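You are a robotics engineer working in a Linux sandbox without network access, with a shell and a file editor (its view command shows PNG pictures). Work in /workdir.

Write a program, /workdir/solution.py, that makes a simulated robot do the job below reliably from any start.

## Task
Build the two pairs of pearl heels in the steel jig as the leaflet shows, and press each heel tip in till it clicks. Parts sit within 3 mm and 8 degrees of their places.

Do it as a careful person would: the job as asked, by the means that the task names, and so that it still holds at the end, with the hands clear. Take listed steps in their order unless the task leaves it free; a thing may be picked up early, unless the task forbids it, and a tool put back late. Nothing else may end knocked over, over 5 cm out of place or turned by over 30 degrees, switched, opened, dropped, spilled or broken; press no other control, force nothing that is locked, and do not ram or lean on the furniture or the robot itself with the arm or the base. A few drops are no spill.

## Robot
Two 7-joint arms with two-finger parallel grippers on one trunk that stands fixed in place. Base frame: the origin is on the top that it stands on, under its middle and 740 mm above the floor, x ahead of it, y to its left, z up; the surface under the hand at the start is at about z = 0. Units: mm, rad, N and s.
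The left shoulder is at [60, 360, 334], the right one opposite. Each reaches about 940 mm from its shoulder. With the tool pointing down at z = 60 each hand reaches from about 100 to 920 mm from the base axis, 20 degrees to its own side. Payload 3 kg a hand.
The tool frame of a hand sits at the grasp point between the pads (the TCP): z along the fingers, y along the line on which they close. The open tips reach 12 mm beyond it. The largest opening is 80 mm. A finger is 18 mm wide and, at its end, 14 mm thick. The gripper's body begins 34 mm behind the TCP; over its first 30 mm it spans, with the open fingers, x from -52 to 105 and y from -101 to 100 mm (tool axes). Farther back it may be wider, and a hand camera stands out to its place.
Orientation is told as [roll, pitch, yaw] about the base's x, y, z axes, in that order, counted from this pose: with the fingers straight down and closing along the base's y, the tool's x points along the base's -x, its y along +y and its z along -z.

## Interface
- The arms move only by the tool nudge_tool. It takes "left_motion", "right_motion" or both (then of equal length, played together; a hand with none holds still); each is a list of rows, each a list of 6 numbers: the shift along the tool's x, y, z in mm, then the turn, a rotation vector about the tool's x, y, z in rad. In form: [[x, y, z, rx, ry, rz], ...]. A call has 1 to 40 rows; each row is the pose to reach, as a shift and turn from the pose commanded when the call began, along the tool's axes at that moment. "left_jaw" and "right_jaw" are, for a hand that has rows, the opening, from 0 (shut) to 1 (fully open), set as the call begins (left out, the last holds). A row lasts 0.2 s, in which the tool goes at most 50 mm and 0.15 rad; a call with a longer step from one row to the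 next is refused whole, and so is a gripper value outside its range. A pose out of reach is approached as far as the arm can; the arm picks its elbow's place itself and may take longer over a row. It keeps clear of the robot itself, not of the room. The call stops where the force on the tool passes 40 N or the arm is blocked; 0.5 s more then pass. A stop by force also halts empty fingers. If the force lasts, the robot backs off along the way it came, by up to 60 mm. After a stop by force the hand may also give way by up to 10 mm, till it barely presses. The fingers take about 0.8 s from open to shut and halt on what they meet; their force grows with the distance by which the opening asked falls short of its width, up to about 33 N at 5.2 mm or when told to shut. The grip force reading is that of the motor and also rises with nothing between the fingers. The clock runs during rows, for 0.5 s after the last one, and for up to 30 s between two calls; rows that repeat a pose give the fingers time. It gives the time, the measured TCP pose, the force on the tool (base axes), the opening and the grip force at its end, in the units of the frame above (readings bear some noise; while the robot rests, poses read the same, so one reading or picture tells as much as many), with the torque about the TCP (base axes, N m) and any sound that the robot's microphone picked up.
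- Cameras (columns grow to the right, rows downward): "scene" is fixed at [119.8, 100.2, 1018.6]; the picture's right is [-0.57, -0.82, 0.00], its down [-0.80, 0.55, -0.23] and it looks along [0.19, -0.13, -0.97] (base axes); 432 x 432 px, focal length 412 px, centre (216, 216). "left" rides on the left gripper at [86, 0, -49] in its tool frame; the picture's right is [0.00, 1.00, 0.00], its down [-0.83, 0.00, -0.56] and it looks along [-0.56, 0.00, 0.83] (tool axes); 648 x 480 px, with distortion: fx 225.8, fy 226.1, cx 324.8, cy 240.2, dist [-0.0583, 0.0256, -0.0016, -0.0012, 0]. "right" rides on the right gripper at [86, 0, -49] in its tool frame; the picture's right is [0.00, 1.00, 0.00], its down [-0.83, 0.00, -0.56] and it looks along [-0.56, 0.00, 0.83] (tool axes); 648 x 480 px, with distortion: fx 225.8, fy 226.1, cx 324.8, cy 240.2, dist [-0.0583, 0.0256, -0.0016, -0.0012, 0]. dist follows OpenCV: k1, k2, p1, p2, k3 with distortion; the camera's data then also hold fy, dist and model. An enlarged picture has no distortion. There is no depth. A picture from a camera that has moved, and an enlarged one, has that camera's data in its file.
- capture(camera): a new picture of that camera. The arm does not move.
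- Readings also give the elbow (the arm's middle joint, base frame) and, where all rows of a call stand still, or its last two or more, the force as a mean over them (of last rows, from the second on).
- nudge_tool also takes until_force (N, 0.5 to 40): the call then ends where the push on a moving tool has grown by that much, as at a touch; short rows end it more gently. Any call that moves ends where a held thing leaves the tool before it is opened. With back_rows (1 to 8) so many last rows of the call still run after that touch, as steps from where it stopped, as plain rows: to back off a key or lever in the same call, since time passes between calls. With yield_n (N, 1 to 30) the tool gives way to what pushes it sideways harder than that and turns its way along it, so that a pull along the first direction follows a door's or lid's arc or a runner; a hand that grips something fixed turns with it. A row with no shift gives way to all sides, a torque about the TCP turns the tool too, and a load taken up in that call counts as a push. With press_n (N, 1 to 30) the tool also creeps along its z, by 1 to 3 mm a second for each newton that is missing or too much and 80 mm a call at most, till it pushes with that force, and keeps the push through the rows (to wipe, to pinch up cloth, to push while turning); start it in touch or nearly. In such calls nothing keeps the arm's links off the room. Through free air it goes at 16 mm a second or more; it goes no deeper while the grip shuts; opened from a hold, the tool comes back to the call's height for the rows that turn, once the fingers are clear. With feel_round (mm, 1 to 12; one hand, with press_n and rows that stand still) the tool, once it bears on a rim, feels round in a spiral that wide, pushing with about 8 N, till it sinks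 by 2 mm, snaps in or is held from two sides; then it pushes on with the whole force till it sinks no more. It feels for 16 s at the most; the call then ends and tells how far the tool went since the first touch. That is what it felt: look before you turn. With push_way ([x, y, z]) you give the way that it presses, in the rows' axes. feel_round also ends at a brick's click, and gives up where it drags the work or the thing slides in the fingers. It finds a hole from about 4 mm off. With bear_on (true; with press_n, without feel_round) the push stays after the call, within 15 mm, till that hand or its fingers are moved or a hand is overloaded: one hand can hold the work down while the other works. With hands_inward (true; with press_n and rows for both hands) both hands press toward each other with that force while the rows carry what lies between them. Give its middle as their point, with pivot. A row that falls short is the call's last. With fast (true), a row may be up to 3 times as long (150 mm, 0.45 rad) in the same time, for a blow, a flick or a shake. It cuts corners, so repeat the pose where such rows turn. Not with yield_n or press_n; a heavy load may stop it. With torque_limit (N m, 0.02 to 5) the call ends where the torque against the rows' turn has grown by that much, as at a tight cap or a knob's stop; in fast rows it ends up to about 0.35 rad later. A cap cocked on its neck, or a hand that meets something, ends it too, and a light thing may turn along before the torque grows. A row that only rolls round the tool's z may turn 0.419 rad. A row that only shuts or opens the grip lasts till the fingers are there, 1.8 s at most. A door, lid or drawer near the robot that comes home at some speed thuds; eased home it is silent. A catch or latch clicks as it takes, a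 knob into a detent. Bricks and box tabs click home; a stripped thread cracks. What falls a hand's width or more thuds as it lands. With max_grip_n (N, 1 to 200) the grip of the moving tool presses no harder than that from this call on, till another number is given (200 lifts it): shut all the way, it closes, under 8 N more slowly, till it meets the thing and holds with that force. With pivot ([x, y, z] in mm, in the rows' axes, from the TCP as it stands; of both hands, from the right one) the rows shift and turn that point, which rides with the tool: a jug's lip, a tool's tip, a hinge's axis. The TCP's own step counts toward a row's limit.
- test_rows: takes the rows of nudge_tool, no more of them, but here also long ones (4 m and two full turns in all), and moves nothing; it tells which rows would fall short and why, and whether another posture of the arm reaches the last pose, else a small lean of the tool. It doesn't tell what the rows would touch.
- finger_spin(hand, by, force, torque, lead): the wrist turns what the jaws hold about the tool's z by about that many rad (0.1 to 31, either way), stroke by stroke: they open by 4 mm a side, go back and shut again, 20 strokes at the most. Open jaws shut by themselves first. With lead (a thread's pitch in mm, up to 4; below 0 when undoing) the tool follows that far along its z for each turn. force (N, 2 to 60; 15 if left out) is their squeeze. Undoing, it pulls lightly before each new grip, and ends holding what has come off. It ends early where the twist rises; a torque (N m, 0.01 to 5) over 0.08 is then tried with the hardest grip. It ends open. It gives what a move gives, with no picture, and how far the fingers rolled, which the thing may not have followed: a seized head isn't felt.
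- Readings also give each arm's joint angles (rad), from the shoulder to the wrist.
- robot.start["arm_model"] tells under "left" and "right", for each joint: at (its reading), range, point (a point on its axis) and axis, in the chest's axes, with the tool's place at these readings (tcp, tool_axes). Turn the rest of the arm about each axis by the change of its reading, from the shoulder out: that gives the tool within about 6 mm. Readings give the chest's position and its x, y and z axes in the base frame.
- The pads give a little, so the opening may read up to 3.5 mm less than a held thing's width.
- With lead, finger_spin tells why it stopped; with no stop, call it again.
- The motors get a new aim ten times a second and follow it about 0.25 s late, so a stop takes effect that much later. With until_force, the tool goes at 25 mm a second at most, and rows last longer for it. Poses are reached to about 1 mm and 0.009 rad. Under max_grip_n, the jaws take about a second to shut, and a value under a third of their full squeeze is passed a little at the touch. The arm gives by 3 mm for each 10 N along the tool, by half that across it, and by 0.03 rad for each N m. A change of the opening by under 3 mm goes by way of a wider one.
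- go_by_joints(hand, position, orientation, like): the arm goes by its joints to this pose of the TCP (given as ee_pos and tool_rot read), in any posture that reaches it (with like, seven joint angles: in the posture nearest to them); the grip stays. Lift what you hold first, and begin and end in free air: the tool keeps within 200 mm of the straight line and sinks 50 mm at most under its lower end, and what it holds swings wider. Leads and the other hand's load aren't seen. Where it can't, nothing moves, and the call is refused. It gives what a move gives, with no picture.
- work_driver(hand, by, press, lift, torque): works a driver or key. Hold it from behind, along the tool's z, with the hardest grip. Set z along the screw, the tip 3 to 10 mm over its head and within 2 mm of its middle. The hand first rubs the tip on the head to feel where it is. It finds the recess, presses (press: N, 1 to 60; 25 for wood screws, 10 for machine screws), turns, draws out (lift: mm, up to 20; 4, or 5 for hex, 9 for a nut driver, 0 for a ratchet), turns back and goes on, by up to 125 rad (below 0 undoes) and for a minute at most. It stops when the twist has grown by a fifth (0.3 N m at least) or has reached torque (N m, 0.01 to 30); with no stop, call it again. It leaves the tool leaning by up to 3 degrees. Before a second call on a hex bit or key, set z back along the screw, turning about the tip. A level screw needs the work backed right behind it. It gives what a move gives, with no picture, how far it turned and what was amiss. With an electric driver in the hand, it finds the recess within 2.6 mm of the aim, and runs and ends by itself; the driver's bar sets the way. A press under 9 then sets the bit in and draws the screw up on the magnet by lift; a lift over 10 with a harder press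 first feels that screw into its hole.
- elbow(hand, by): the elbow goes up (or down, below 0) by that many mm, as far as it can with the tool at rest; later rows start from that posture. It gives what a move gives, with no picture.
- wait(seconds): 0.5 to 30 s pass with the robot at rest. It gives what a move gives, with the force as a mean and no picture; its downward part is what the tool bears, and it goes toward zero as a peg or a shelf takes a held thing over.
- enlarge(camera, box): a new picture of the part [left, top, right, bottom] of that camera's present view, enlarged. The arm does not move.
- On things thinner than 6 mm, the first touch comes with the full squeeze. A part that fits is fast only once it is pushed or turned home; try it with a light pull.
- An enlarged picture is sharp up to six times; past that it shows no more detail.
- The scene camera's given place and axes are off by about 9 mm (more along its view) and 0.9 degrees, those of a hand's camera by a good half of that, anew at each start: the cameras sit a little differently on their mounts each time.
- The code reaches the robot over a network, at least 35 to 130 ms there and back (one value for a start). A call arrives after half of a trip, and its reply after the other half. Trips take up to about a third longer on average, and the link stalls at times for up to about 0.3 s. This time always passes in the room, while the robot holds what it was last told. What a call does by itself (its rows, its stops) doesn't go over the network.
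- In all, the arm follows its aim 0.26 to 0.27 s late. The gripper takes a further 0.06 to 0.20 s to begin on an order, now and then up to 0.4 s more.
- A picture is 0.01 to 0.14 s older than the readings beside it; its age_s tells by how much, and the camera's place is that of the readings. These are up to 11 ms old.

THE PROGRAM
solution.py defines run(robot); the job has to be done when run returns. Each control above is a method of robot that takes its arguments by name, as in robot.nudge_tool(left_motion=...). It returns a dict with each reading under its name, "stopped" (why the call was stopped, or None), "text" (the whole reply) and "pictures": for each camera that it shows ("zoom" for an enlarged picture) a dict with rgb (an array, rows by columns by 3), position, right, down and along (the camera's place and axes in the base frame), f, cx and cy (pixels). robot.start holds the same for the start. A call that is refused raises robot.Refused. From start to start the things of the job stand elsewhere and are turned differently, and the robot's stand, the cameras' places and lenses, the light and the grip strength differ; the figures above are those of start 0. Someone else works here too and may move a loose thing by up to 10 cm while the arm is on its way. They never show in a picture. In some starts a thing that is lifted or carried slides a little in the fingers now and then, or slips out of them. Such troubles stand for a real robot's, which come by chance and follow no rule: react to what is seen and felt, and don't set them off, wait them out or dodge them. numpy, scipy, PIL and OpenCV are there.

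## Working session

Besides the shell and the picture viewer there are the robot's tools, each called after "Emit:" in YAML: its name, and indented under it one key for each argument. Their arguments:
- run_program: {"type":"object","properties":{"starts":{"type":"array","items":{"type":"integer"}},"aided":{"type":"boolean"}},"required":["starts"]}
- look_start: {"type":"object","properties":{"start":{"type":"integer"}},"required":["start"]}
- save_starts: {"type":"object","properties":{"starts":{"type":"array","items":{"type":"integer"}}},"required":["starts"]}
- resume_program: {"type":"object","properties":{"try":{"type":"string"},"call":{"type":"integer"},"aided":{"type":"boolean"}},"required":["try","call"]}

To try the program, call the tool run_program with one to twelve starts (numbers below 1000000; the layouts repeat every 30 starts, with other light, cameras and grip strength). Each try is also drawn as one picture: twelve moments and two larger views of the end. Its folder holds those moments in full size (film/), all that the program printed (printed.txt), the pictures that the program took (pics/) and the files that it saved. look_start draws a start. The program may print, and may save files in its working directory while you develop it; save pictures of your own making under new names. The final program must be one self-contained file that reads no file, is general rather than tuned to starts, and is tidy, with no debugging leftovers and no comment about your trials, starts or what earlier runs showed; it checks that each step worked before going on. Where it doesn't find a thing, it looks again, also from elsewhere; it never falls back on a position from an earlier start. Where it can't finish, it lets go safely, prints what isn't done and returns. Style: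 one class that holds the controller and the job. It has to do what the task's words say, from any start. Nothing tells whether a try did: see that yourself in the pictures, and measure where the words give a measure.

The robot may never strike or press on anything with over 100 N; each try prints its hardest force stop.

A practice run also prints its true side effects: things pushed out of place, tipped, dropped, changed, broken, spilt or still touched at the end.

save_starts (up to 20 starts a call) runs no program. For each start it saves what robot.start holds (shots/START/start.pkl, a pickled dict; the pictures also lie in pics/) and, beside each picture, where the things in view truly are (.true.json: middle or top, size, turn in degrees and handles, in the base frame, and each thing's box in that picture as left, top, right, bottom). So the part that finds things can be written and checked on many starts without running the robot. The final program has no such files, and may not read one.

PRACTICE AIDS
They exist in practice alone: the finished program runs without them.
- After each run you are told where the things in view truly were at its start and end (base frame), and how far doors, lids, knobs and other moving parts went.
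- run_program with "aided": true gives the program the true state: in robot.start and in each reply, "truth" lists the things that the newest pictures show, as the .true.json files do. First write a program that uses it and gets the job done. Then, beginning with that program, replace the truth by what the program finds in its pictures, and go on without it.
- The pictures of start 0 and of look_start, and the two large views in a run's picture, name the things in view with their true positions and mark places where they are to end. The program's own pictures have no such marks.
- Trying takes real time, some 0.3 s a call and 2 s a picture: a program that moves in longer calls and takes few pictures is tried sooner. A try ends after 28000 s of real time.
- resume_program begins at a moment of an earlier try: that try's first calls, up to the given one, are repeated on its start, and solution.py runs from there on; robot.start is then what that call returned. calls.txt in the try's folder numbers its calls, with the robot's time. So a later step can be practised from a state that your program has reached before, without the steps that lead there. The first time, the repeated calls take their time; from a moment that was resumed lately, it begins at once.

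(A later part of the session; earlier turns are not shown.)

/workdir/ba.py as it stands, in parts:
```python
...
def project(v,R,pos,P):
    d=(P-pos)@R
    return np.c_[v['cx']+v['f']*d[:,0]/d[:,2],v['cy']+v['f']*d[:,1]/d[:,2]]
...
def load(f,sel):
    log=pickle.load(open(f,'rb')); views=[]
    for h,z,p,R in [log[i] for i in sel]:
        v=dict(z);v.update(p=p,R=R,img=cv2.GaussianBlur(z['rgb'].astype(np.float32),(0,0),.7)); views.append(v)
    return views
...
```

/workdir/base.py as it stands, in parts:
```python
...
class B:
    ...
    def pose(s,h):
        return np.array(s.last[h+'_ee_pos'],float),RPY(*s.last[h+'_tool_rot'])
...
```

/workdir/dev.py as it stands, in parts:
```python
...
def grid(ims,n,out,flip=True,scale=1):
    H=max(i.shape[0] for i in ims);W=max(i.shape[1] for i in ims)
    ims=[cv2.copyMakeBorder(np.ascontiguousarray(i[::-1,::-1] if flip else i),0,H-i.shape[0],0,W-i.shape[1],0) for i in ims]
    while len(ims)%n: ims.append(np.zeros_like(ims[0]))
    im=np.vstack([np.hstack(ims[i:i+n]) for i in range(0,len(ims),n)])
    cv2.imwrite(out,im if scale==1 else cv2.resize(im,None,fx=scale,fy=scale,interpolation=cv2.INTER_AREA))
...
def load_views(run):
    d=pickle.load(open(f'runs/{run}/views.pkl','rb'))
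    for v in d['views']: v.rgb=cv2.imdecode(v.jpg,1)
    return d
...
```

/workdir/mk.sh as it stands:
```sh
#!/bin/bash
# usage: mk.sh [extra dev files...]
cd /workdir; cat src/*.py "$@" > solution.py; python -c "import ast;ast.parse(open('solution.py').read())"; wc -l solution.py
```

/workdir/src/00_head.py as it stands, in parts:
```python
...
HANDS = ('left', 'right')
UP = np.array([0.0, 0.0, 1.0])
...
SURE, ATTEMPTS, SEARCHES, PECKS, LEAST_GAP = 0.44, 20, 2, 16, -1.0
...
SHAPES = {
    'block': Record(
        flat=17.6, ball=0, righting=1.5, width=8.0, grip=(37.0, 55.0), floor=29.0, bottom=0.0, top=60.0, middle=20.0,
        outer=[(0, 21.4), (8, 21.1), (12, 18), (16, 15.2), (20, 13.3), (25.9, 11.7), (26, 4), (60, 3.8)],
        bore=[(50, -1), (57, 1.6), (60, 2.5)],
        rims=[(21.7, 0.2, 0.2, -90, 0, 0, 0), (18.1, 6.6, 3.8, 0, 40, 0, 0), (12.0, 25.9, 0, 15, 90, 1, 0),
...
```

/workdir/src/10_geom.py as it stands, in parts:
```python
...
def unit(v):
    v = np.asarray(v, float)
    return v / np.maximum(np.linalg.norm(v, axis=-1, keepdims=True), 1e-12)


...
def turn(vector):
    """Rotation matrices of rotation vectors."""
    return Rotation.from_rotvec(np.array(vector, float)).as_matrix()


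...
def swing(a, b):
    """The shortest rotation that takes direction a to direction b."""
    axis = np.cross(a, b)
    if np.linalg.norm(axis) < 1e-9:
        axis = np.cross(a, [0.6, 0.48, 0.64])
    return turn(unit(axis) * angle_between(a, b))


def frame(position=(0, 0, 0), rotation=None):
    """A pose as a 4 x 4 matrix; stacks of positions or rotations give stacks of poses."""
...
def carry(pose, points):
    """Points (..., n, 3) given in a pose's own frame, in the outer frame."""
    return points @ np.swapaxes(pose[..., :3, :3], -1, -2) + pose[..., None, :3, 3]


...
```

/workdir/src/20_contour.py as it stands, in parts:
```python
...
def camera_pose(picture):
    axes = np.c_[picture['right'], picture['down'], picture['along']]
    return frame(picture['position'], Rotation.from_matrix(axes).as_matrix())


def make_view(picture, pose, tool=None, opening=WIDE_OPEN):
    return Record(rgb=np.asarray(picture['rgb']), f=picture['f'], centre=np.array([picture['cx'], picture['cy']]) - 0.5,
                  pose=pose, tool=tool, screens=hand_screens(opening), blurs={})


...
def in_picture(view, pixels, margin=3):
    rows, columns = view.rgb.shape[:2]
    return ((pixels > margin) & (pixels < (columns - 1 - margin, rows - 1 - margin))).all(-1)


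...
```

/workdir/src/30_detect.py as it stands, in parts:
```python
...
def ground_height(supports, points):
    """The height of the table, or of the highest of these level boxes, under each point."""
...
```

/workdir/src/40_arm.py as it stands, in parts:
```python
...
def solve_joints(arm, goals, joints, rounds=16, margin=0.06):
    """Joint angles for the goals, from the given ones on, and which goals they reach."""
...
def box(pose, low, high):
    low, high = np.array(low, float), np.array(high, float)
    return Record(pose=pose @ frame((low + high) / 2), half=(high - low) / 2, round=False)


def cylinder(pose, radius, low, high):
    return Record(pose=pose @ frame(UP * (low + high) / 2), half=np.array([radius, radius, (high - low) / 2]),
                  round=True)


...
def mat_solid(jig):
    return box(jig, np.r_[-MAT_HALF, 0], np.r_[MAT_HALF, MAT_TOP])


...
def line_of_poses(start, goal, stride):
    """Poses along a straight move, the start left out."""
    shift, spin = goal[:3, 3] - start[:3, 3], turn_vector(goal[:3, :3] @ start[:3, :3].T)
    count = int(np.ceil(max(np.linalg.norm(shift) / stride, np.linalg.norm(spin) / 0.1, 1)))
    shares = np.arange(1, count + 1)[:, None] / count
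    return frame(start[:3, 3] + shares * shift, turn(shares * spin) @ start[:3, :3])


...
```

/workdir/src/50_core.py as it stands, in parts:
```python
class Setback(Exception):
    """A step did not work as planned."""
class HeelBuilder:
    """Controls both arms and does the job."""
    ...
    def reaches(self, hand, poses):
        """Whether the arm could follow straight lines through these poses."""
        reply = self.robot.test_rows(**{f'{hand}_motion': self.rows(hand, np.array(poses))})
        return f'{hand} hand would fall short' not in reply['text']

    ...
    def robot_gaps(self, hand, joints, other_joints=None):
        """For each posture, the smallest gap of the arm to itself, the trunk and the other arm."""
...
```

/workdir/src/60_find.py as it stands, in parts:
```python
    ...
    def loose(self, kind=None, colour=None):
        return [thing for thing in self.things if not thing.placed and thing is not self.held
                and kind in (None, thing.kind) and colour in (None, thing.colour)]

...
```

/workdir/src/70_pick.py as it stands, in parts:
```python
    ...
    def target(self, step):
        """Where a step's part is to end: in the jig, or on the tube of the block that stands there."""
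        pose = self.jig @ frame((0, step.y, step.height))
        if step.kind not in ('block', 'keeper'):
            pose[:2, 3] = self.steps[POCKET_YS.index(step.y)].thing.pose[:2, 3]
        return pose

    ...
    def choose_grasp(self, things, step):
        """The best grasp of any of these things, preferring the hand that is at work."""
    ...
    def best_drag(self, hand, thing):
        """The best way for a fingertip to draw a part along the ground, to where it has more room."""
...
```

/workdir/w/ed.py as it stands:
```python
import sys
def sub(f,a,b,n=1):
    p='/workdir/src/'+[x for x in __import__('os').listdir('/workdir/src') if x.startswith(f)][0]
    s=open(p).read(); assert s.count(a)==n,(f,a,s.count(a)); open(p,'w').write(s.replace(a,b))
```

View /workdir/v/a.png

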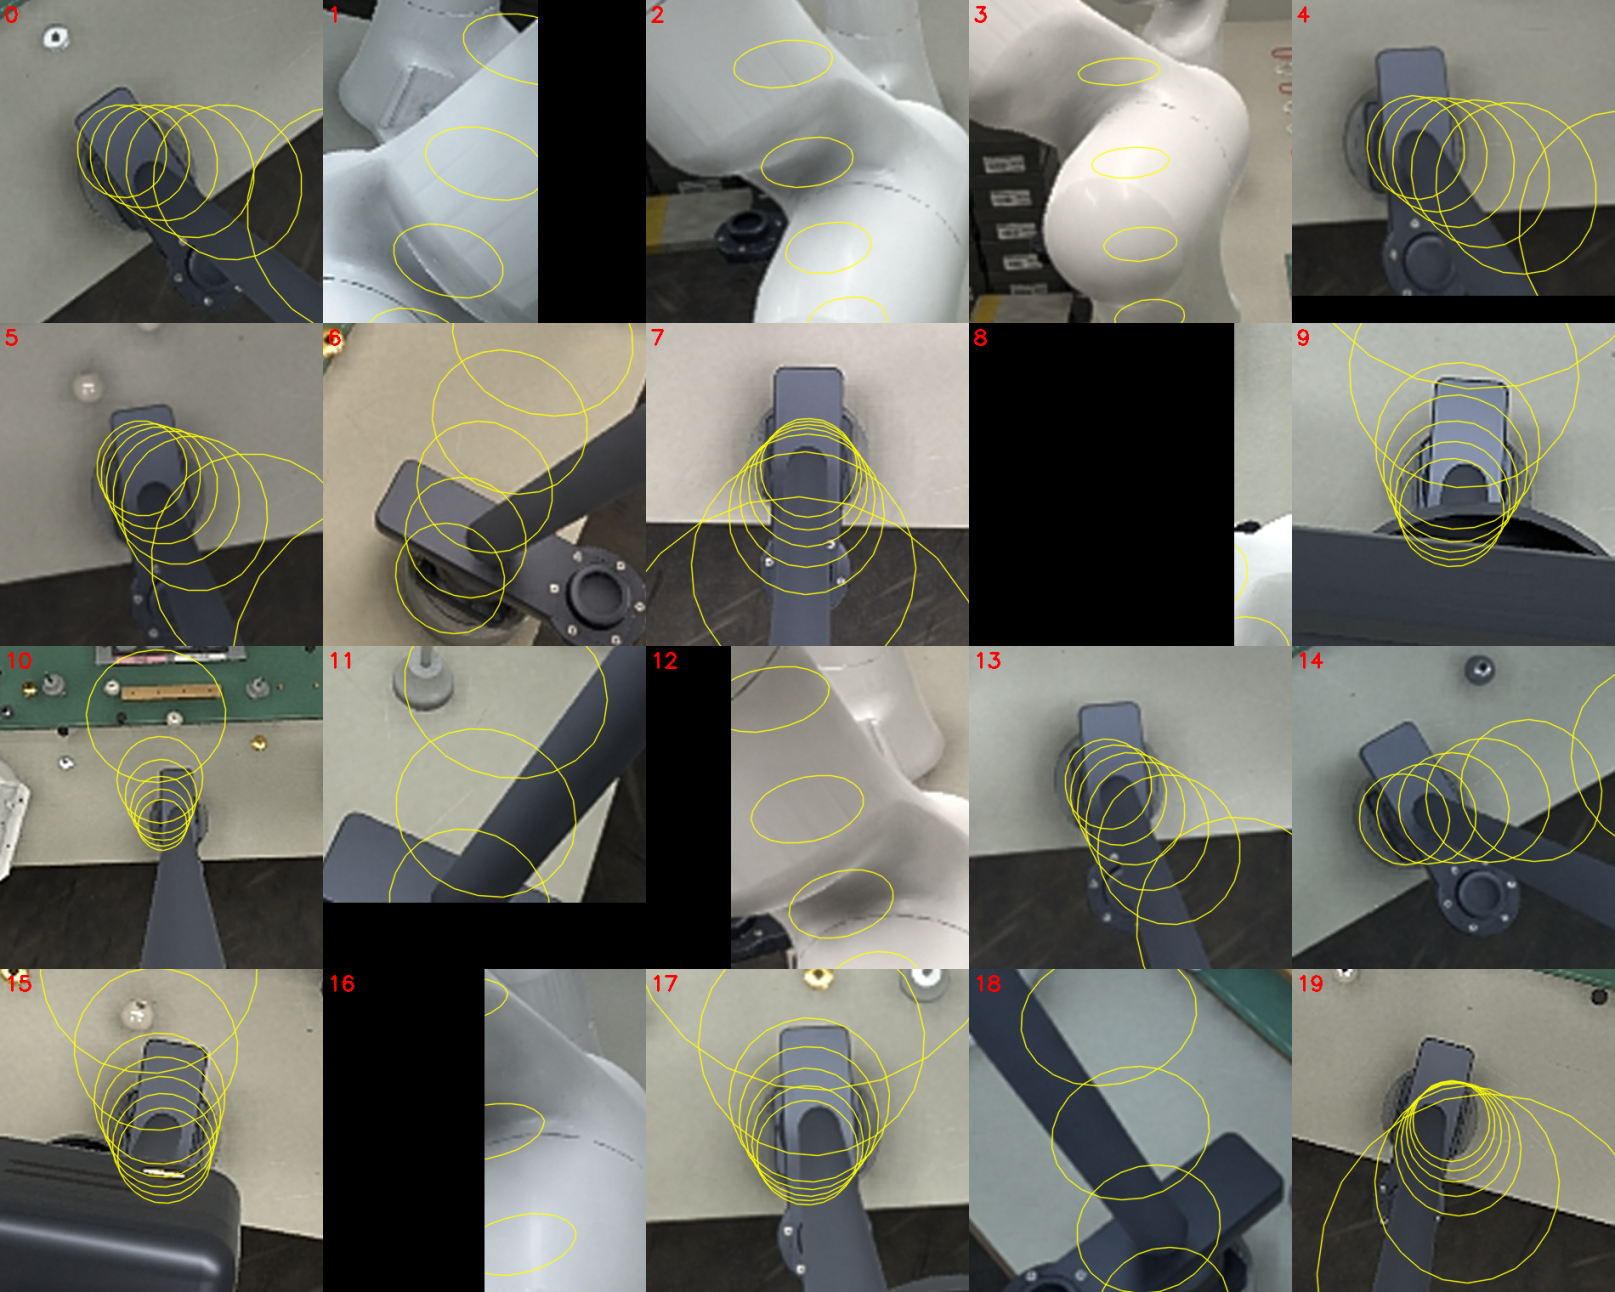

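```bash
cd /workdir; cat w/plan.py; cat > w/a.py <<'EOF'
from dev import *
V={}
for s in range(20):
    st=pickle.load(open(f'shots/{s}/start.pkl','rb')); p=st['pictures']['scene']; V[s]=make_view(p,camera_pose(p))
br=box(np.eye(4),(-30,-23,112),(66,23,140))
ims=[]
def deco(v,Z):
    im=cv2.resize(np.ascontiguousarray(v.rgb[:,:,::-1]),None,fx=Z,fy=Z,interpolation=cv2.INTER_CUBIC)
    for z in (-1,1):
        q=carry(br.pose,np.array([(1,1,z),(1,-1,z),(-1,-1,z),(-1,1,z)])*br.half)
        cv2.polylines(im,[(project(v,q)*Z).astype(np.int32)],True,(0,255,255),1,cv2.LINE_AA)
    for z in range(140,900,100):
        c=np.array([-15-0.3*(z-140),0,z]); d=(c-v.pose[:3,3])@v.pose[:3,2]
        if d>60: cv2.circle(im,tuple((project(v,c)*Z).astype(int)),int(19*v.f/d*Z),(0,0,255),1,cv2.LINE_AA)
    return im
for s in (6,11,14,18): ims.append(deco(V[s],1.3))
for run in ('029_start15','026_start5'):
    d=load_views(run); c=[v for v in d['views'] if in_picture(v,project(v,np.array([60,0,135.])),40) and (np.array([60,0,135.])-v.pose[:3,3])@v.pose[:3,2]>30]
    print(run,len(c))
    for v in c[::max(1,len(c)//2)][:2]: ims.append(deco(v,560/v.rgb.shape[1]))
grid(ims,4,'v/a.png',flip=False,scale=.8)
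EOF
./py w/a.py
```

```text
from dev import *
import sys,json,time
def log(*a): pass
def truth_things(n):
    T={}
    for c in ('scene','left','right'):
        for x in json.load(open(f'shots/{n}/pics/000_{c}.true.json'))['things']: T[(x['name'],tuple(x['centre']))]=x
    return list(T.values())
JY={**{k:4 for k in (0,5,7,9,10,13,15,17)},**{k:104 for k in (1,4,14,18,19)},12:-96,8:-196,16:-196,2:-296,3:-296,6:-296,11:-396}
def world(n):
    st=pickle.load(open(f'shots/{n}/start.pkl','rb')); b=HeelBuilder(Record(start=st)); b.jig=frame((351,JY[n],0)); rng=np.random.default_rng(n)
    for x in truth_things(n):
        k=kind_of(x['name'])
        if k not in SHAPES: continue
        t=np.radians(x['tilt']); c=np.array(x['centre'],float)
        way=np.array([-1.,0,0]) if abs(c[0]-181)<30 and x['tilt']<50 else np.array([1.,0,0]) if abs(c[0]-521)<25 and x['tilt']<50 else turn(UP*rng.uniform(0,6.3))[:,0]
        ax=way*np.sin(t)+UP*np.cos(t); R=swing(UP,ax)@turn(UP*np.radians(x['yaw']+90))
        o=c-ax*(SHAPES[k].top+SHAPES[k].bottom)/2
        if not x['tilt']: o[2]=MAT_TOP*on_mat(b.jig,o)-SHAPES[k].bottom
        b.things.append(Record(kind=k,colour=x['name'].split()[0] if k!='tip' else 'black',pose=frame(o,R),placed=False,trust=1,tries=0))
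    b.things.append(Record(kind='keeper',colour='blue',pose=b.jig@frame((115,0,25)),placed=False,trust=1,tries=0))
    b.hand='left' if JY[n]>0 else 'right'
    b.mat={h:0 for h in HANDS}
    return b
if __name__=='__main__':
  for n in map(int,sys.argv[1:]):
    b=world(n); out=[]; t0=time.time()
    for step in b.steps:
        if step.kind=='keeper': th=b.loose('keeper')[0]
        else:
            if not b.loose(step.kind,step.colour): out.append('-'); continue
            plan=b.choose_grasp(step)
            if plan is None: out.append('NONE%s'%[t.pose[:3,3].round() for t in b.loose(step.kind,step.colour)]); th=b.loose(step.kind,step.colour)[0]
            else:
                th=plan.thing; b.hand=plan.hand; b.reading[plan.hand+'_joint angles']=plan.joints
                out.append('%s%s%.1f%s'%(step.kind[0],plan.hand[0].upper(),plan.cost,'/%d'%np.degrees(angle_between(plan.tool[:3,2],-UP)) if plan.tool[2,2]>-.99 else ''))
        step.thing=th; th.pose=b.target(step); th.placed=True
    print(n,' '.join(out),'%.0fs'%(time.time()-t0),flush=True)
029_start15 3
026_start5 4
```

View /workdir/v/a.png

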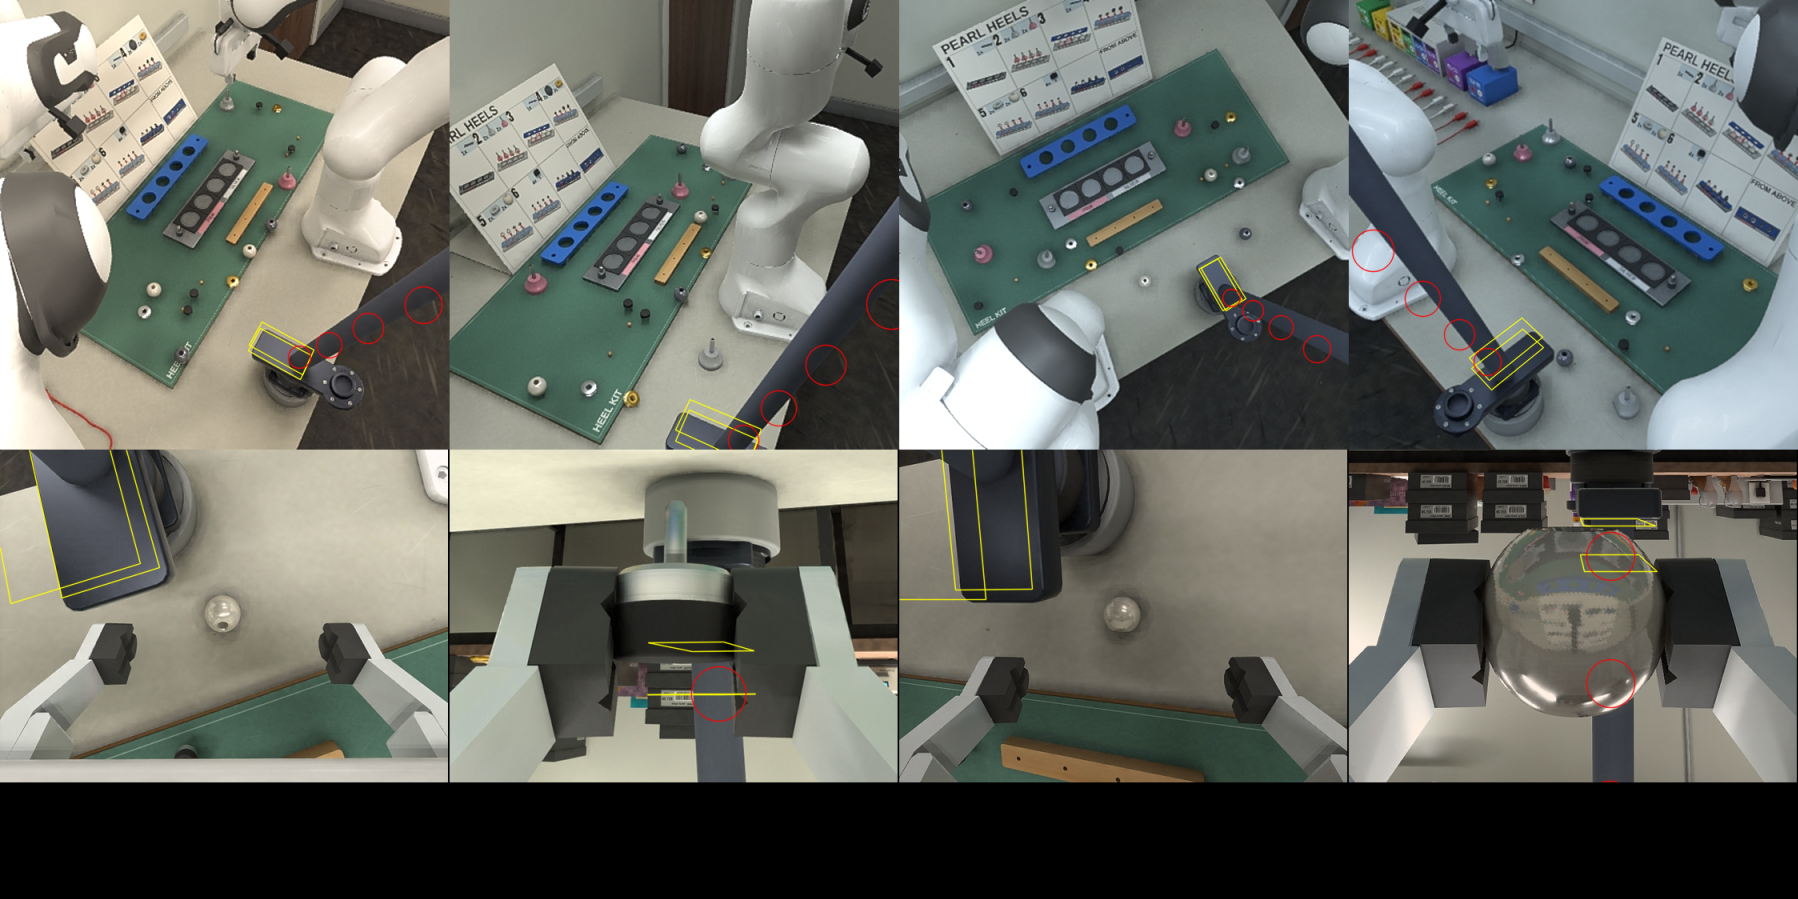

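```bash
cd /workdir; cp -r src src_v1; cat > w/p.py <<'EOF'
from ed import sub
sub('40', """TRUNK_BALLS = np.array([(0, 0, z, 42) for z in range(60, 1100, 40)] + [(0, 0, 15, 52)], float)
""", """TRUNK_BALLS = np.array([(0, 0, 15, 52), (0, 0, 60, 42), (0, 0, 100, 42)]
                       + [(x, y, 102, 17) for x in (35, 57) for y in (-12, 12)]
                       + [(-0.15 * (z - 100), 0, z, 42) for z in range(140, 1100, 40)], float)
""")
sub('40', '''    """Joint axes and balls of one arm at its start posture."""
''', '''    """Joint axes and balls of one arm at its start posture. The two arms are mirror images."""
''')
sub('40', """    upper, fore = unit(points[2] - shoulder), axes[4] * np.sign(axes[4] @ (wrist - elbow))
""", """    upper, fore = unit(points[2] - shoulder), axes[4] * np.sign(axes[4] @ (wrist - elbow))
    yaw_sign = np.sign(axes[0, 2])
""")
sub('40', "wrist - fore * back + axes[5] * side, r)", "wrist - fore * back + axes[5] * yaw_sign * side, r)")
sub('40', """radius=radius.astype(float),
                  yaw_sign=np.sign(axes[0, 2]))""", """radius=radius.astype(float), yaw_sign=yaw_sign)""")
sub('40', """    return [cylinder(np.eye(4), 52, 0, 20), cylinder(np.eye(4), 42, 0, 400)] + [
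""", """    trunk = [cylinder(np.eye(4), 52, 0, 20), cylinder(np.eye(4), 42, 0, 400), box(np.eye(4), (0, -25, 92), (69, 25, 111))]
    return trunk + [
""")
sub('50', """            raise Setback(f'the {self.held.kind} has slipped')
""", """            raise Setback(f'the {self.held.kind} has slipped')
        if 'leant on' in reading['text'] or 'blocked' in (reading['stopped'] or ''):
            self.barred[hand].append(aim)
            raise Setback(f'the {hand} arm met something')
""")
sub('50', """            near = np.linalg.norm(tools[:, :3, 3] - pose[:3, 3], axis=1) < 45
""", """            near = np.linalg.norm((tools - pose)[:, :3, 3] * (1, 1, 0.35), axis=1) < 45
""")
sub('50', """    def route(self, hand, goal):""", '''    def stays_clear(self, hand, poses):
        """Whether the arm, from its present posture on, can follow straight lines through these poses untouched."""
        marks, joints = [self.aim[hand], *poses], [self.joints(hand)]
        for pose in np.vstack([line_of_poses(a, b, 30) for a, b in zip(marks, marks[1:])]):
            joints += [solve_joints(self.arms[hand], pose[None], joints[-1:], margin=0.02)[0][0]]
        gaps = self.robot_gaps(hand, np.array(joints))
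        return gaps.min() > min(gaps[0], LEAST_GAP) - 3 and self.reaches(hand, poses)

    def route(self, hand, goal):''')
sub('50', "            if not self.reaches(hand, marks[1:]):", "            if not self.stays_clear(hand, marks[1:]):")
sub('70', "< 0.35 and self.reaches(hand, [plan.hover])", "< 0.35 and self.stays_clear(hand, [plan.hover])")
sub('70', "if not (arrived and self.reaches(hand, [plan.tool])):", "if not (arrived and self.stays_clear(hand, [plan.tool])):")
EOF
cd w && python p.py; cd ..; ./mk.sh; awk 'length>120{print FILENAME":"FNR": "$0}' src/*.py; sed -n '/^def robot_feet/,/^def mat_solid/p' src/40_arm.py
cat > w/plan2.py <<'EOF'
import sys,os,glob,pickle,json,time
exec(''.join(open(f).read() for f in sorted(glob.glob('/workdir/%s/*.py'%sys.argv[1]))))
KIND={'heel block':'block','crystal ring':'ring','pearl':'pearl','heel tip':'tip','keeper plate':'keeper','heel leaflet':'leaflet'}
def kind_of(name): return [v for k,v in KIND.items() if k in name][:1] and [v for k,v in KIND.items() if k in name][0] or name
def truth_things(n):
    T={}
    for c in ('scene','left','right'):
        for x in json.load(open(f'shots/{n}/pics/000_{c}.true.json'))['things']: T[(x['name'],tuple(x['centre']))]=x
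    return list(T.values())
JY={**{k:4 for k in (0,5,7,9,10,13,15,17)},**{k:104 for k in (1,4,14,18,19)},12:-96,8:-196,16:-196,2:-296,3:-296,6:-296,11:-396}
def world(n):
    st=pickle.load(open(f'shots/{n}/start.pkl','rb')); b=HeelBuilder(Record(start=st,Refused=KeyError)); b.jig=frame((351,JY[n],0)); rng=np.random.default_rng(n)
    for x in truth_things(n):
        k=kind_of(x['name'])
        if k not in SHAPES: continue
        t=np.radians(x['tilt']); c=np.array(x['centre'],float)
        way=np.array([-1.,0,0]) if abs(c[0]-181)<30 and x['tilt']<50 else np.array([1.,0,0]) if abs(c[0]-521)<25 and x['tilt']<50 else turn(UP*rng.uniform(0,6.3))[:,0]
        ax=way*np.sin(t)+UP*np.cos(t); R=swing(UP,ax)@turn(UP*np.radians(x['yaw']+90))
        o=c-ax*(SHAPES[k].top+SHAPES[k].bottom)/2
        if not x['tilt']: o[2]=ground_height([mat_solid(b.jig)],o[None])[0]-SHAPES[k].bottom
        b.things.append(Record(kind=k,colour=x['name'].split()[0] if k!='tip' else 'black',pose=frame(o,R),placed=False,trust=1,tries=0))
    b.things.append(Record(kind='keeper',colour='blue',pose=b.jig@frame((115,0,25)),placed=False,trust=1,tries=0))
    b.hand='left' if JY[n]>0 else 'right'
    b.mat={h:0 for h in HANDS}
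    return b
if __name__=='__main__':
  for n in map(int,sys.argv[2:]):
    b=world(n); out=[]; t0=time.time()
    for step in b.steps:
        if step.kind=='keeper': th=b.loose('keeper')[0]
        else:
            L=b.loose(step.kind,step.colour)
            if not L: out.append('-'); step.thing=Record(pose=b.target(step)); continue
            plan=b.choose_grasp(L,step); tag=''
            if plan is None: plan=b.choose_grasp(L,None); tag='SHIFT'
            if plan is None:
                d=min((b.best_drag(h,t) for h in HANDS for t in L),key=lambda p:p.cost); th=getattr(d,'thing',L[0]); out.append('DRAG%.1f%s'%(d.cost,th.pose[:2,3].round()))
            else:
                th=plan.thing; b.hand=plan.hand; b.reading[plan.hand+'_joint angles']=plan.joints
                out.append('%s%s%s%.1f%s'%(tag,step.kind[0],plan.hand[0].upper(),plan.cost,th.pose[:2,3].round() if plan.cost>5 else ''))
        step.thing=th; th.pose=b.target(step); th.placed=True
    print(n,' '.join(out),'%.0fs'%(time.time()-t0),flush=True)
EOF
export OMP_NUM_THREADS=1 OPENBLAS_NUM_THREADS=1; (timeout 560 python w/plan2.py src_v1 $(seq 0 19) > w/old.txt 2>&1 &) ; timeout 560 python w/plan2.py src $(seq 0 19) > w/new.txt 2>&1; sleep 5; paste -d'\n' w/old.txt w/new.txt
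```

```text
2244 solution.py
src/40_arm.py:212:     trunk = [cylinder(np.eye(4), 52, 0, 20), cylinder(np.eye(4), 42, 0, 400), box(np.eye(4), (0, -25, 92), (69, 25, 111))]
def robot_feet(arms):
    trunk = [cylinder(np.eye(4), 52, 0, 20), cylinder(np.eye(4), 42, 0, 400), box(np.eye(4), (0, -25, 92), (69, 25, 111))]
    return trunk + [
        solid for arm in arms for solid in (cylinder(frame(arm.base), 73, 0, 30), cylinder(frame(arm.base), 60, 0, 200),
                                            box(frame(arm.base), (-150, -95, 0), (20, 95, 20)))]


def mat_solid(jig):
0 bL2.5 bR3.6 bL3.2 bR4.8 rR3.1 rR4.4 pR2.2 pL3.1 pL2.4 pR3.0 rR3.3 rL4.4 tL2.9 tL3.2 tR3.6 - 13s
0 bL2.4 bR3.2 bL3.2 bR4.9 rR3.1 rR4.4 pR2.2 pL3.1 pL2.4 pR3.0 rR3.3 rR4.9 tR2.7 tR2.3 tL4.0 - 12s
1 bL3.0 bL2.7 bL2.1 bL3.0 rR4.1 rR7.3[177. -33.] pR2.4 pR2.6 pR2.5 pR3.5 rL4.1 rL4.0 tL3.3 tR3.5 tR2.5 - 11s
1 bL3.0 bL2.7 bL2.1 bL3.0 rR4.1 rR6.5[177. -33.] pR2.3 pR2.6 pR2.5 pR3.5 rL4.1 rL4.0 tL3.3 tR3.5 tR2.5 - 12s
2 bL3.1 bR5.0 bL3.1 bR4.4 rL4.1 rR8.2[ 203. -417.] pL3.1 pR5.4[ 195. -522.] pR2.6 pR3.2 rL4.0 rR5.9[ 456. -594.] tR2.9 tL3.5 tL3.3 - 13s
2 bL3.1 bR5.0 bL3.3 bR4.4 rL4.0 rR8.2[ 203. -417.] pL3.1 pR5.4[ 195. -522.] pR2.6 pL2.9 rL3.0 rR5.6[ 456. -594.] tR2.9 tL3.5 tL3.4 - 13s
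3 bR3.3 bR4.0 bR3.9 bR4.9 rR4.4 rL4.5 pR4.3 - pR2.9 pR3.4 rL4.0 rL13.8[ 184. -323.] tL2.5 tL2.4 tR4.4 tR5.3[ 193. -514.] 12s
3 bR3.3 bR4.0 bL3.2 bR5.6[  45. -553.] rL4.3 rR5.7[ 246. -660.] pR3.3 - pR2.9 pR3.4 rL4.0 rL13.8[ 184. -323.] tL2.5 tL2.4 tR4.4 tR5.3[ 193. -514.] 12s
4 bL3.2 bL6.8[189. 345.] bL2.3 bL3.0 rL4.2 rR12.6[174. 264.] pR2.2 pR3.7 pR2.3 pL3.4 rL3.2 - tL2.9 tR3.6 tR2.9 tR6.0[238. 442.] 12s
4 bL3.0 bL6.8[189. 345.] bL2.3 bL3.0 rL4.2 rR12.6[174. 264.] pR2.2 pR3.7 pR2.3 pL3.4 rL3.2 - tL2.9 tR3.5 tR2.7 tR6.0[238. 442.] 12s
5 bL2.3 bL2.4 bL3.3 bR4.4 rR3.1 rR3.3 pR2.1 pR3.4 pL3.1 SHIFTpL2.5 rL3.1 rR5.2[186. 217.] tR2.8 tL3.4 tL2.4 - 12s
5 bL2.3 bL3.1 bL3.6 bR4.4 rR3.1 rR3.3 pR2.1 pR3.4 pR2.9 SHIFTpR5.6[100.  38.] rL4.0 rR5.1[186. 217.] tR2.4 tL3.4 tL2.4 - 12s
6 bL3.1 bL8.9[ 205. -422.] bL2.7 bR4.4 rL4.0 rR5.7[ 346. -656.] pR3.6 pL6.7[ 182. -285.] pL1.9 pL2.0 rL3.0 - tL2.4 tL2.4 tR4.7 tR4.3 14s
6 bL3.1 bR8.9[ 205. -422.] bL3.0 bR4.6 rL4.0 rR5.7[ 346. -656.] pR3.6 pL6.8[ 182. -285.] pL2.0 pL1.9 rL2.9 - tL2.4 tL2.4 tR4.7 tR4.3 14s
7 bL2.4 bR3.8 bR2.1 bR2.4 rR3.0 rR7.2[174. 246.] pR2.1 pL6.5[ 182. -289.] pL2.2 pL2.4 rL2.9 rL3.4 tR3.6 tR4.5 tL6.9[ 143. -244.] - 10s
7 bL2.4 bR3.8 bR2.1 bR2.4 rR3.0 rR7.2[174. 246.] pR2.1 pL6.4[ 182. -289.] pL2.1 pL2.5 rL2.9 rL3.4 tR3.4 tR4.5 tL6.9[ 143. -244.] - 11s
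8 bR2.5 bR2.8 bR2.7 bR3.9 rR3.3 rR4.8 pR3.1 pL3.2 pL3.1 pR4.7 rL4.0 rL4.3 tL2.6 tL3.8 tL7.3[ 193. -319.] - 13s
8 bR2.5 bR2.8 bR2.7 bR3.9 rR3.2 rR4.8 pR3.1 pL3.2 pL3.1 pR4.7 rL4.0 rL4.3 tL2.6 tL3.8 tL7.3[ 193. -319.] - 13s
9 bL2.4 bL2.7 bL2.2 bR4.5 rR3.2 rL4.2 pR3.3 pL5.1[ 112. -222.] pL2.1 pR3.3 rR3.0 rR3.6 tR2.2 tR2.8 tR4.6 - 14s
9 bL2.4 bL2.7 bL2.2 bR4.5 rR3.2 rL4.2 pR3.3 pL5.3[ 112. -222.] pL2.1 pR3.3 rR3.0 rR3.6 tR2.1 tR2.5 tR4.6 - 13s
10 bL2.2 bL2.2 bL2.1 bR3.4 - - pR2.4 pR3.6 pR2.6 - - - - - - - 7s
10 bL2.2 bL2.2 bL2.1 bR3.4 - - pR2.4 pR3.6 pR2.3 - - - - - - - 7s
11 bL3.2 bR4.5 bR3.7 bR5.5[  85. -186.] rL5.4[173. -60.] rL13.6[ 191. -424.] pR4.5 pR6.4[ 187. -287.] pR3.2 pR4.8 rR4.6 rR4.8 tL3.6 tL2.4 tR5.4[ 160. -607.] - 13s
11 bL3.2 bR4.5 bR3.7 bR5.3[  85. -186.] rR5.5[173. -60.] rR14.1[ 191. -424.] pR3.6 pR6.4[ 187. -287.] pL2.9 pR5.7[ 242. -516.] rR4.6 rR4.8 tL3.5 tL2.4 tR5.4[ 160. -607.] - 13s
12 bR2.3 bR4.1 bR2.7 bR8.2[ 166. -242.] rR3.1 rR9.5[ 192. -309.] pR2.8 - pL3.1 - rL3.1 rL2.9 tL2.6 tL2.6 tL3.5 DRAG3.4[267. -65.] 13s
12 bR2.3 bR4.1 bR2.7 bL6.8[ 166. -242.] rL3.6 rL8.7[ 192. -309.] pR3.8 - pL2.9 - rL3.1 rL3.0 tL2.6 tL2.6 tL3.5 DRAG3.4[267. -65.] 13s
13 bL2.4 bR3.1 bR2.1 bL4.6 rL3.3 rR6.1[116. 145.] pR2.8 pR3.5 pR2.3 pR3.5 rR3.0 rR3.2 tR2.6 tR2.8 tR5.4[200. 367.] - 11s
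13 bL2.4 bR3.1 bR2.1 bL4.6 rL4.4 rR5.3[116. 145.] pR2.8 pL3.5 pL2.2 pL2.7 rL3.0 rL3.1 tL2.6 tL3.1 tR6.4[200. 367.] - 12s
14 bL3.2 bR3.8 bR2.6 bL3.0 rL3.9 rR4.5 pL3.5 pL2.8 pL3.0 pL4.4 rL3.4 rR4.0 tR2.5 tR2.7 tL6.3[233. 482.] - 14s
14 bL3.2 bR3.7 bR2.6 bL3.0 rL3.9 rR4.5 pL3.5 pL3.5 pL2.9 pR3.5 rR3.0 rL3.9 tL3.1 tR3.4 tL6.0[233. 482.] - 14s
15 bL2.2 bL2.4 bL2.0 bL2.7 rR5.4[130. 163.] rL11.8[  46. -216.] pL3.0 pR3.3 pR2.6 pR3.0 rR11.9[187. 321.] - tR3.0 tL3.5 tL2.4 tL4.2 14s
15 bL2.2 bL2.3 bL2.0 bL2.6 rR5.3[130. 163.] rR12.6[  46. -216.] pR2.3 pL4.2 pR3.6 pR4.3 rR12.0[187. 321.] - tR3.0 tL3.5 tL2.6 tL4.1 14s
16 bR2.4 bR6.8[ 180. -490.] bL3.6 bR5.6[ 241. -507.] rR3.5 rR14.9[ 182. -322.] pR3.0 pR3.5 pR2.3 pR2.8 rL4.2 rR8.1[ 193. -434.] tR2.9 tR2.8 tR3.3 - 13s
16 bR2.4 bR6.8[ 180. -490.] bL3.4 bR5.6[ 241. -507.] rR3.5 rR14.9[ 182. -322.] pR3.1 pR3.5 pR2.3 pR2.8 rL4.2 rR8.1[ 193. -434.] tR2.9 tR2.8 tR3.0 - 13s
17 bL2.5 bR3.7 bR2.0 bL3.5 rL3.2 rL3.5 pL2.3 pR4.6 pR1.9 pR5.9[ 122. -238.] rL3.9 rL3.1 tL2.8 tL2.7 tR6.6[199. 371.] - 12s
17 bL3.1 bR3.7 bR2.0 bL3.7 rL3.2 rL5.8[134.  -8.] pL2.4 pR3.9 pR1.8 pR5.9[ 122. -238.] rL3.9 rL3.1 tL2.9 tL2.7 tR6.6[199. 371.] - 12s
18 bL2.7 - bL2.1 bL2.3 rL4.0 rR5.5[290. 430.] pR2.6 pL4.0 pL3.4 - rL3.3 rR4.8 tR2.6 tR2.0 tR2.8 tR3.2 11s
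18 bL2.7 - bL2.1 bL2.7 rL4.0 rR5.5[290. 430.] pR2.6 pR7.2[112.   0.] pL4.4 - rL3.2 rR4.6 tR2.6 tR2.0 tR2.8 tR3.2 11s
19 bR3.1 bR2.3 bR3.0 bL3.0 rR4.1 rR3.7 pR2.4 pR3.2 pR3.0 pL4.4 rL3.3 rL6.3[219. 492.] tL3.1 tL3.2 tR3.6 - 12s
19 bR3.1 bR2.3 bR3.0 bL3.0 rR4.1 rR3.7 pR2.4 pR3.2 pR2.6 pL4.4 rL3.3 rL6.3[219. 492.] tL3.1 tL3.3 tR3.6 - 12s
```

```bash
cd /workdir; ls; awk 'length>120{print FILENAME": "FNR}' src/*.py; sed -n 195,230p src/40_arm.py
```

```text
ba.py
base.py
dev.py
dv.py
fs.py
gv.py
kin.py
mk.sh
mont.py
pics
prof.py
py
runs
shots
shp.py
solution.py
src
src_v1
src_with_logs
st.py
start0
tile.py
tr.py
v
w
src/40_arm.py: 212
        gaps[near] = np.minimum(gaps[near], distance - radii[near])
    return gaps.reshape(len(centres), -1).min(1)


def fixtures(jig):
    """What stands fixed on the mat and behind it: jig, tip rack, pegs, the keeper's spacers and the leaflet."""
    leaflet = jig @ frame((170, -14, 0), turn((0, 0.35, 0)))
    solids = [box(jig, (-46, -150, 0), (36, 150, POCKET_FLOOR)), box(jig, (-30, -116, 0), (30, 116, POCKET_RIM)),
              box(jig, (-122, -95, 0), (-98, 95, 21)), box(leaflet, (0, -218, 0), (12, 218, 285))]
    for y in (POST_Y, -POST_Y):
        solids += [cylinder(jig @ frame((0, y, 0)), 8, 0, POST_SHOULDER),
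                   cylinder(jig @ frame((0, y, 0)), 4, 0, POST_TOP),
                   box(jig, (95, np.sign(y) * 112 - 5, 0), (135, np.sign(y) * 112 + 5, SPACER_TOP))]
    return solids + [cylinder(jig @ frame((-105, y, 0)), 3.2, 0, 17) for y in (-280, -210, 210, 280)]


def robot_feet(arms):
    trunk = [cylinder(np.eye(4), 52, 0, 20), cylinder(np.eye(4), 42, 0, 400), box(np.eye(4), (0, -25, 92), (69, 25, 111))]
    return trunk + [
        solid for arm in arms for solid in (cylinder(frame(arm.base), 73, 0, 30), cylinder(frame(arm.base), 60, 0, 200),
                                            box(frame(arm.base), (-150, -95, 0), (20, 95, 20)))]


def mat_solid(jig):
    return box(jig, np.r_[-MAT_HALF, 0], np.r_[MAT_HALF, MAT_TOP])


def surroundings(jig):
    """The back of the leaflet, the wall and the bench beside the mat."""
    return [box(jig, (262, -232, 0), (370, 204, 262)),
            box(jig, (370, -1500, 0), (900, 1500, 1500)), box(jig, (30, 540, 0), (400, 1500, 230)),
            box(jig, (-400, 500, 0), (400, 1500, 15))]


def line_of_poses(start, goal, stride):
    """Poses along a straight move, the start left out."""
```

```bash
cd /workdir; cat > w/p.py <<'E'
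from ed import sub
sub('40', """    trunk = [cylinder(np.eye(4), 52, 0, 20), cylinder(np.eye(4), 42, 0, 400), box(np.eye(4), (0, -25, 92), (69, 25, 111))]
""", """    trunk = [cylinder(np.eye(4), 52, 0, 20), cylinder(np.eye(4), 42, 0, 400),
             box(np.eye(4), (0, -25, 92), (69, 25, 111))]
""")
E
cd w && python p.py; cd ..; cat mk.sh; cat w/spy.py; cat w/e2.py; ./mk.sh w/spy.py w/e2.py; wc -l solution.py; python -c "import ast;ast.parse(open('solution.py').read())"
```

```text
#!/bin/bash
# usage: mk.sh [extra dev files...]
cd /workdir; cat src/*.py "$@" > solution.py; python -c "import ast;ast.parse(open('solution.py').read())"; wc -l solution.py


import pickle, time, io, sys, base64, zlib, traceback
np.set_printoptions(precision=2, suppress=True, linewidth=200)
LOGF = open('log.txt', 'w')
def log(*a): print(*a, file=LOGF, flush=True)
class Spy:
    def __init__(s, robot, n=0):
        s.r, s.start, s.Refused, s.n, s.truth, s.all = robot, robot.start, robot.Refused, n, None, {}
    def __getattr__(s, name):
        def call(**kw):
            s.n += 1
            try: r = getattr(s.r, name)(**kw)
            except s.r.Refused as e:
                log(s.n, name, 'REFUSED', e, {k: (np.round(v, 3).tolist() if k != 'hand' else v) for k, v in kw.items() if 'motion' not in k}); raise
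            s.truth = r.get('truth')
            if name == 'test_rows' and 'short' in r['text']: log(s.n, r['text'])
            if name in ('go_by_joints', 'nudge_tool', 'wait'):
                h = kw.get('hand') or ('left' if 'left_motion' in kw else 'right')
                extra = {k: v for k, v in r.items() if k not in ('t', 'text', 'pictures', 'stopped', 'truth') and not k.startswith(('left', 'right', 'chest', 'stopped'))}
                log(' ', s.n, name[:2], h[0], 't', round(r['t']), r[h + '_ee_pos'], r[h + '_tool_rot'], 'F', r[h + '_contact_force'], 'w', r[h + '_width'], r[h + '_finger_force'],
                    {k: (round(v, 2) if isinstance(v, float) else v) for k, v in kw.items() if 'motion' not in k and k not in ('hand', 'position', 'orientation', 'like', 'push_way')} or '', (r['stopped'] or '').replace('the force on the tool changed by as much as was asked', 'FORCE').split(';')[0], extra or '')
            return r
        return call
def slim(v):
    return Record(**{**vars(v), 'blurs': {}})
VIEWS = []
_look = HeelBuilder.look
def look_and_keep(self, hand, point, radius):
    for old in VIEWS[-6:-5]: pack(old)
    v = _look(self, hand, point, radius); v.n = self.robot.n; v.by = sys._getframe(1).f_code.co_name; v.point = np.array(point)
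    v.truth = self.robot.truth; v.held = self.held and (self.held.kind, self.held.grip.copy()); VIEWS.append(v)
    return v
HeelBuilder.look = look_and_keep
def pack(v):
    k = [i for i, w in enumerate(VIEWS) if w is v][0]; v.blurs = {}
    if v.rgb is None: return
    w = slim(v); w.jpg = cv2.imencode('.jpg', v.rgb, [cv2.IMWRITE_JPEG_QUALITY, 95, cv2.IMWRITE_JPEG_SAMPLING_FACTOR, cv2.IMWRITE_JPEG_SAMPLING_FACTOR_444])[1]; w.rgb = None; VIEWS[k] = w
def save_views(b):
    for v in list(VIEWS): pack(v)
    pickle.dump(dict(views=VIEWS, jig=b.jig, mount=b.mount), open('views.pkl', 'wb'))
STATES = {}
def checkpoint(b, tag):
    for t in b.things: t.view = None
    d = {k: v for k, v in vars(b).items() if k not in ('robot', 'reading', 'troubles')}
    d['lens'] = {h: {**l, 'rgb': np.zeros((480, 648, 0))} for h, l in b.lens.items()}
    d['reading'] = {k: v for k, v in b.reading.items() if k not in ('pictures', 'truth', 'arm_model')}
    STATES[b.robot.n] = pickle.dumps(d); pickle.dump(STATES, open('states.pkl', 'wb'))
    log('== CHECKPOINT', b.robot.n, tag, 'cpu %.0f' % time.process_time())
def builder(robot):
    if RESUME is None: return HeelBuilder(Spy(robot))
    b = HeelBuilder.__new__(HeelBuilder); vars(b).update(pickle.loads(zlib.decompress(base64.b64decode(RESUME[1])))); b.robot = Spy(robot, RESUME[0]); b.troubles = (Setback, robot.Refused, ValueError)
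    return b
RESUME = None
_ready = HeelBuilder.get_ready
def get_ready(b):
    if b.jig is None:
        _ready(b)
        for t in b.things: log(t.kind, t.colour, t.pose[:3, 3], t.pose[:3, 2], '%.2f' % t.trust)
        checkpoint(b, 'ready')
HeelBuilder.get_ready = get_ready
_carry_out = HeelBuilder.carry_out
def carry_out(b, step):
    if not step.done:
        _carry_out(b, step); checkpoint(b, 'done %d' % b.steps.index(step) if 0 else 'done'); save_views(b) if 0 else None
HeelBuilder.carry_out = carry_out
def run(robot):
    b = builder(robot)
    try:
        b.build()
    except Exception:
        log(traceback.format_exc()); print(traceback.format_exc()[-300:])
    checkpoint(b, 'end'); save_views(b)
_init = Setback.__init__
def setback_init(s, *a):
    log('SETBACK', *a); Exception.__init__(s, *a)
Setback.__init__ = setback_init
_fetch = HeelBuilder.fetch
def fetch(b, step):
    checkpoint(b, 'fetch %s %s' % (step.colour, step.kind)); _fetch(b, step)
HeelBuilder.fetch = fetch
2326 solution.py
2326 solution.py
```

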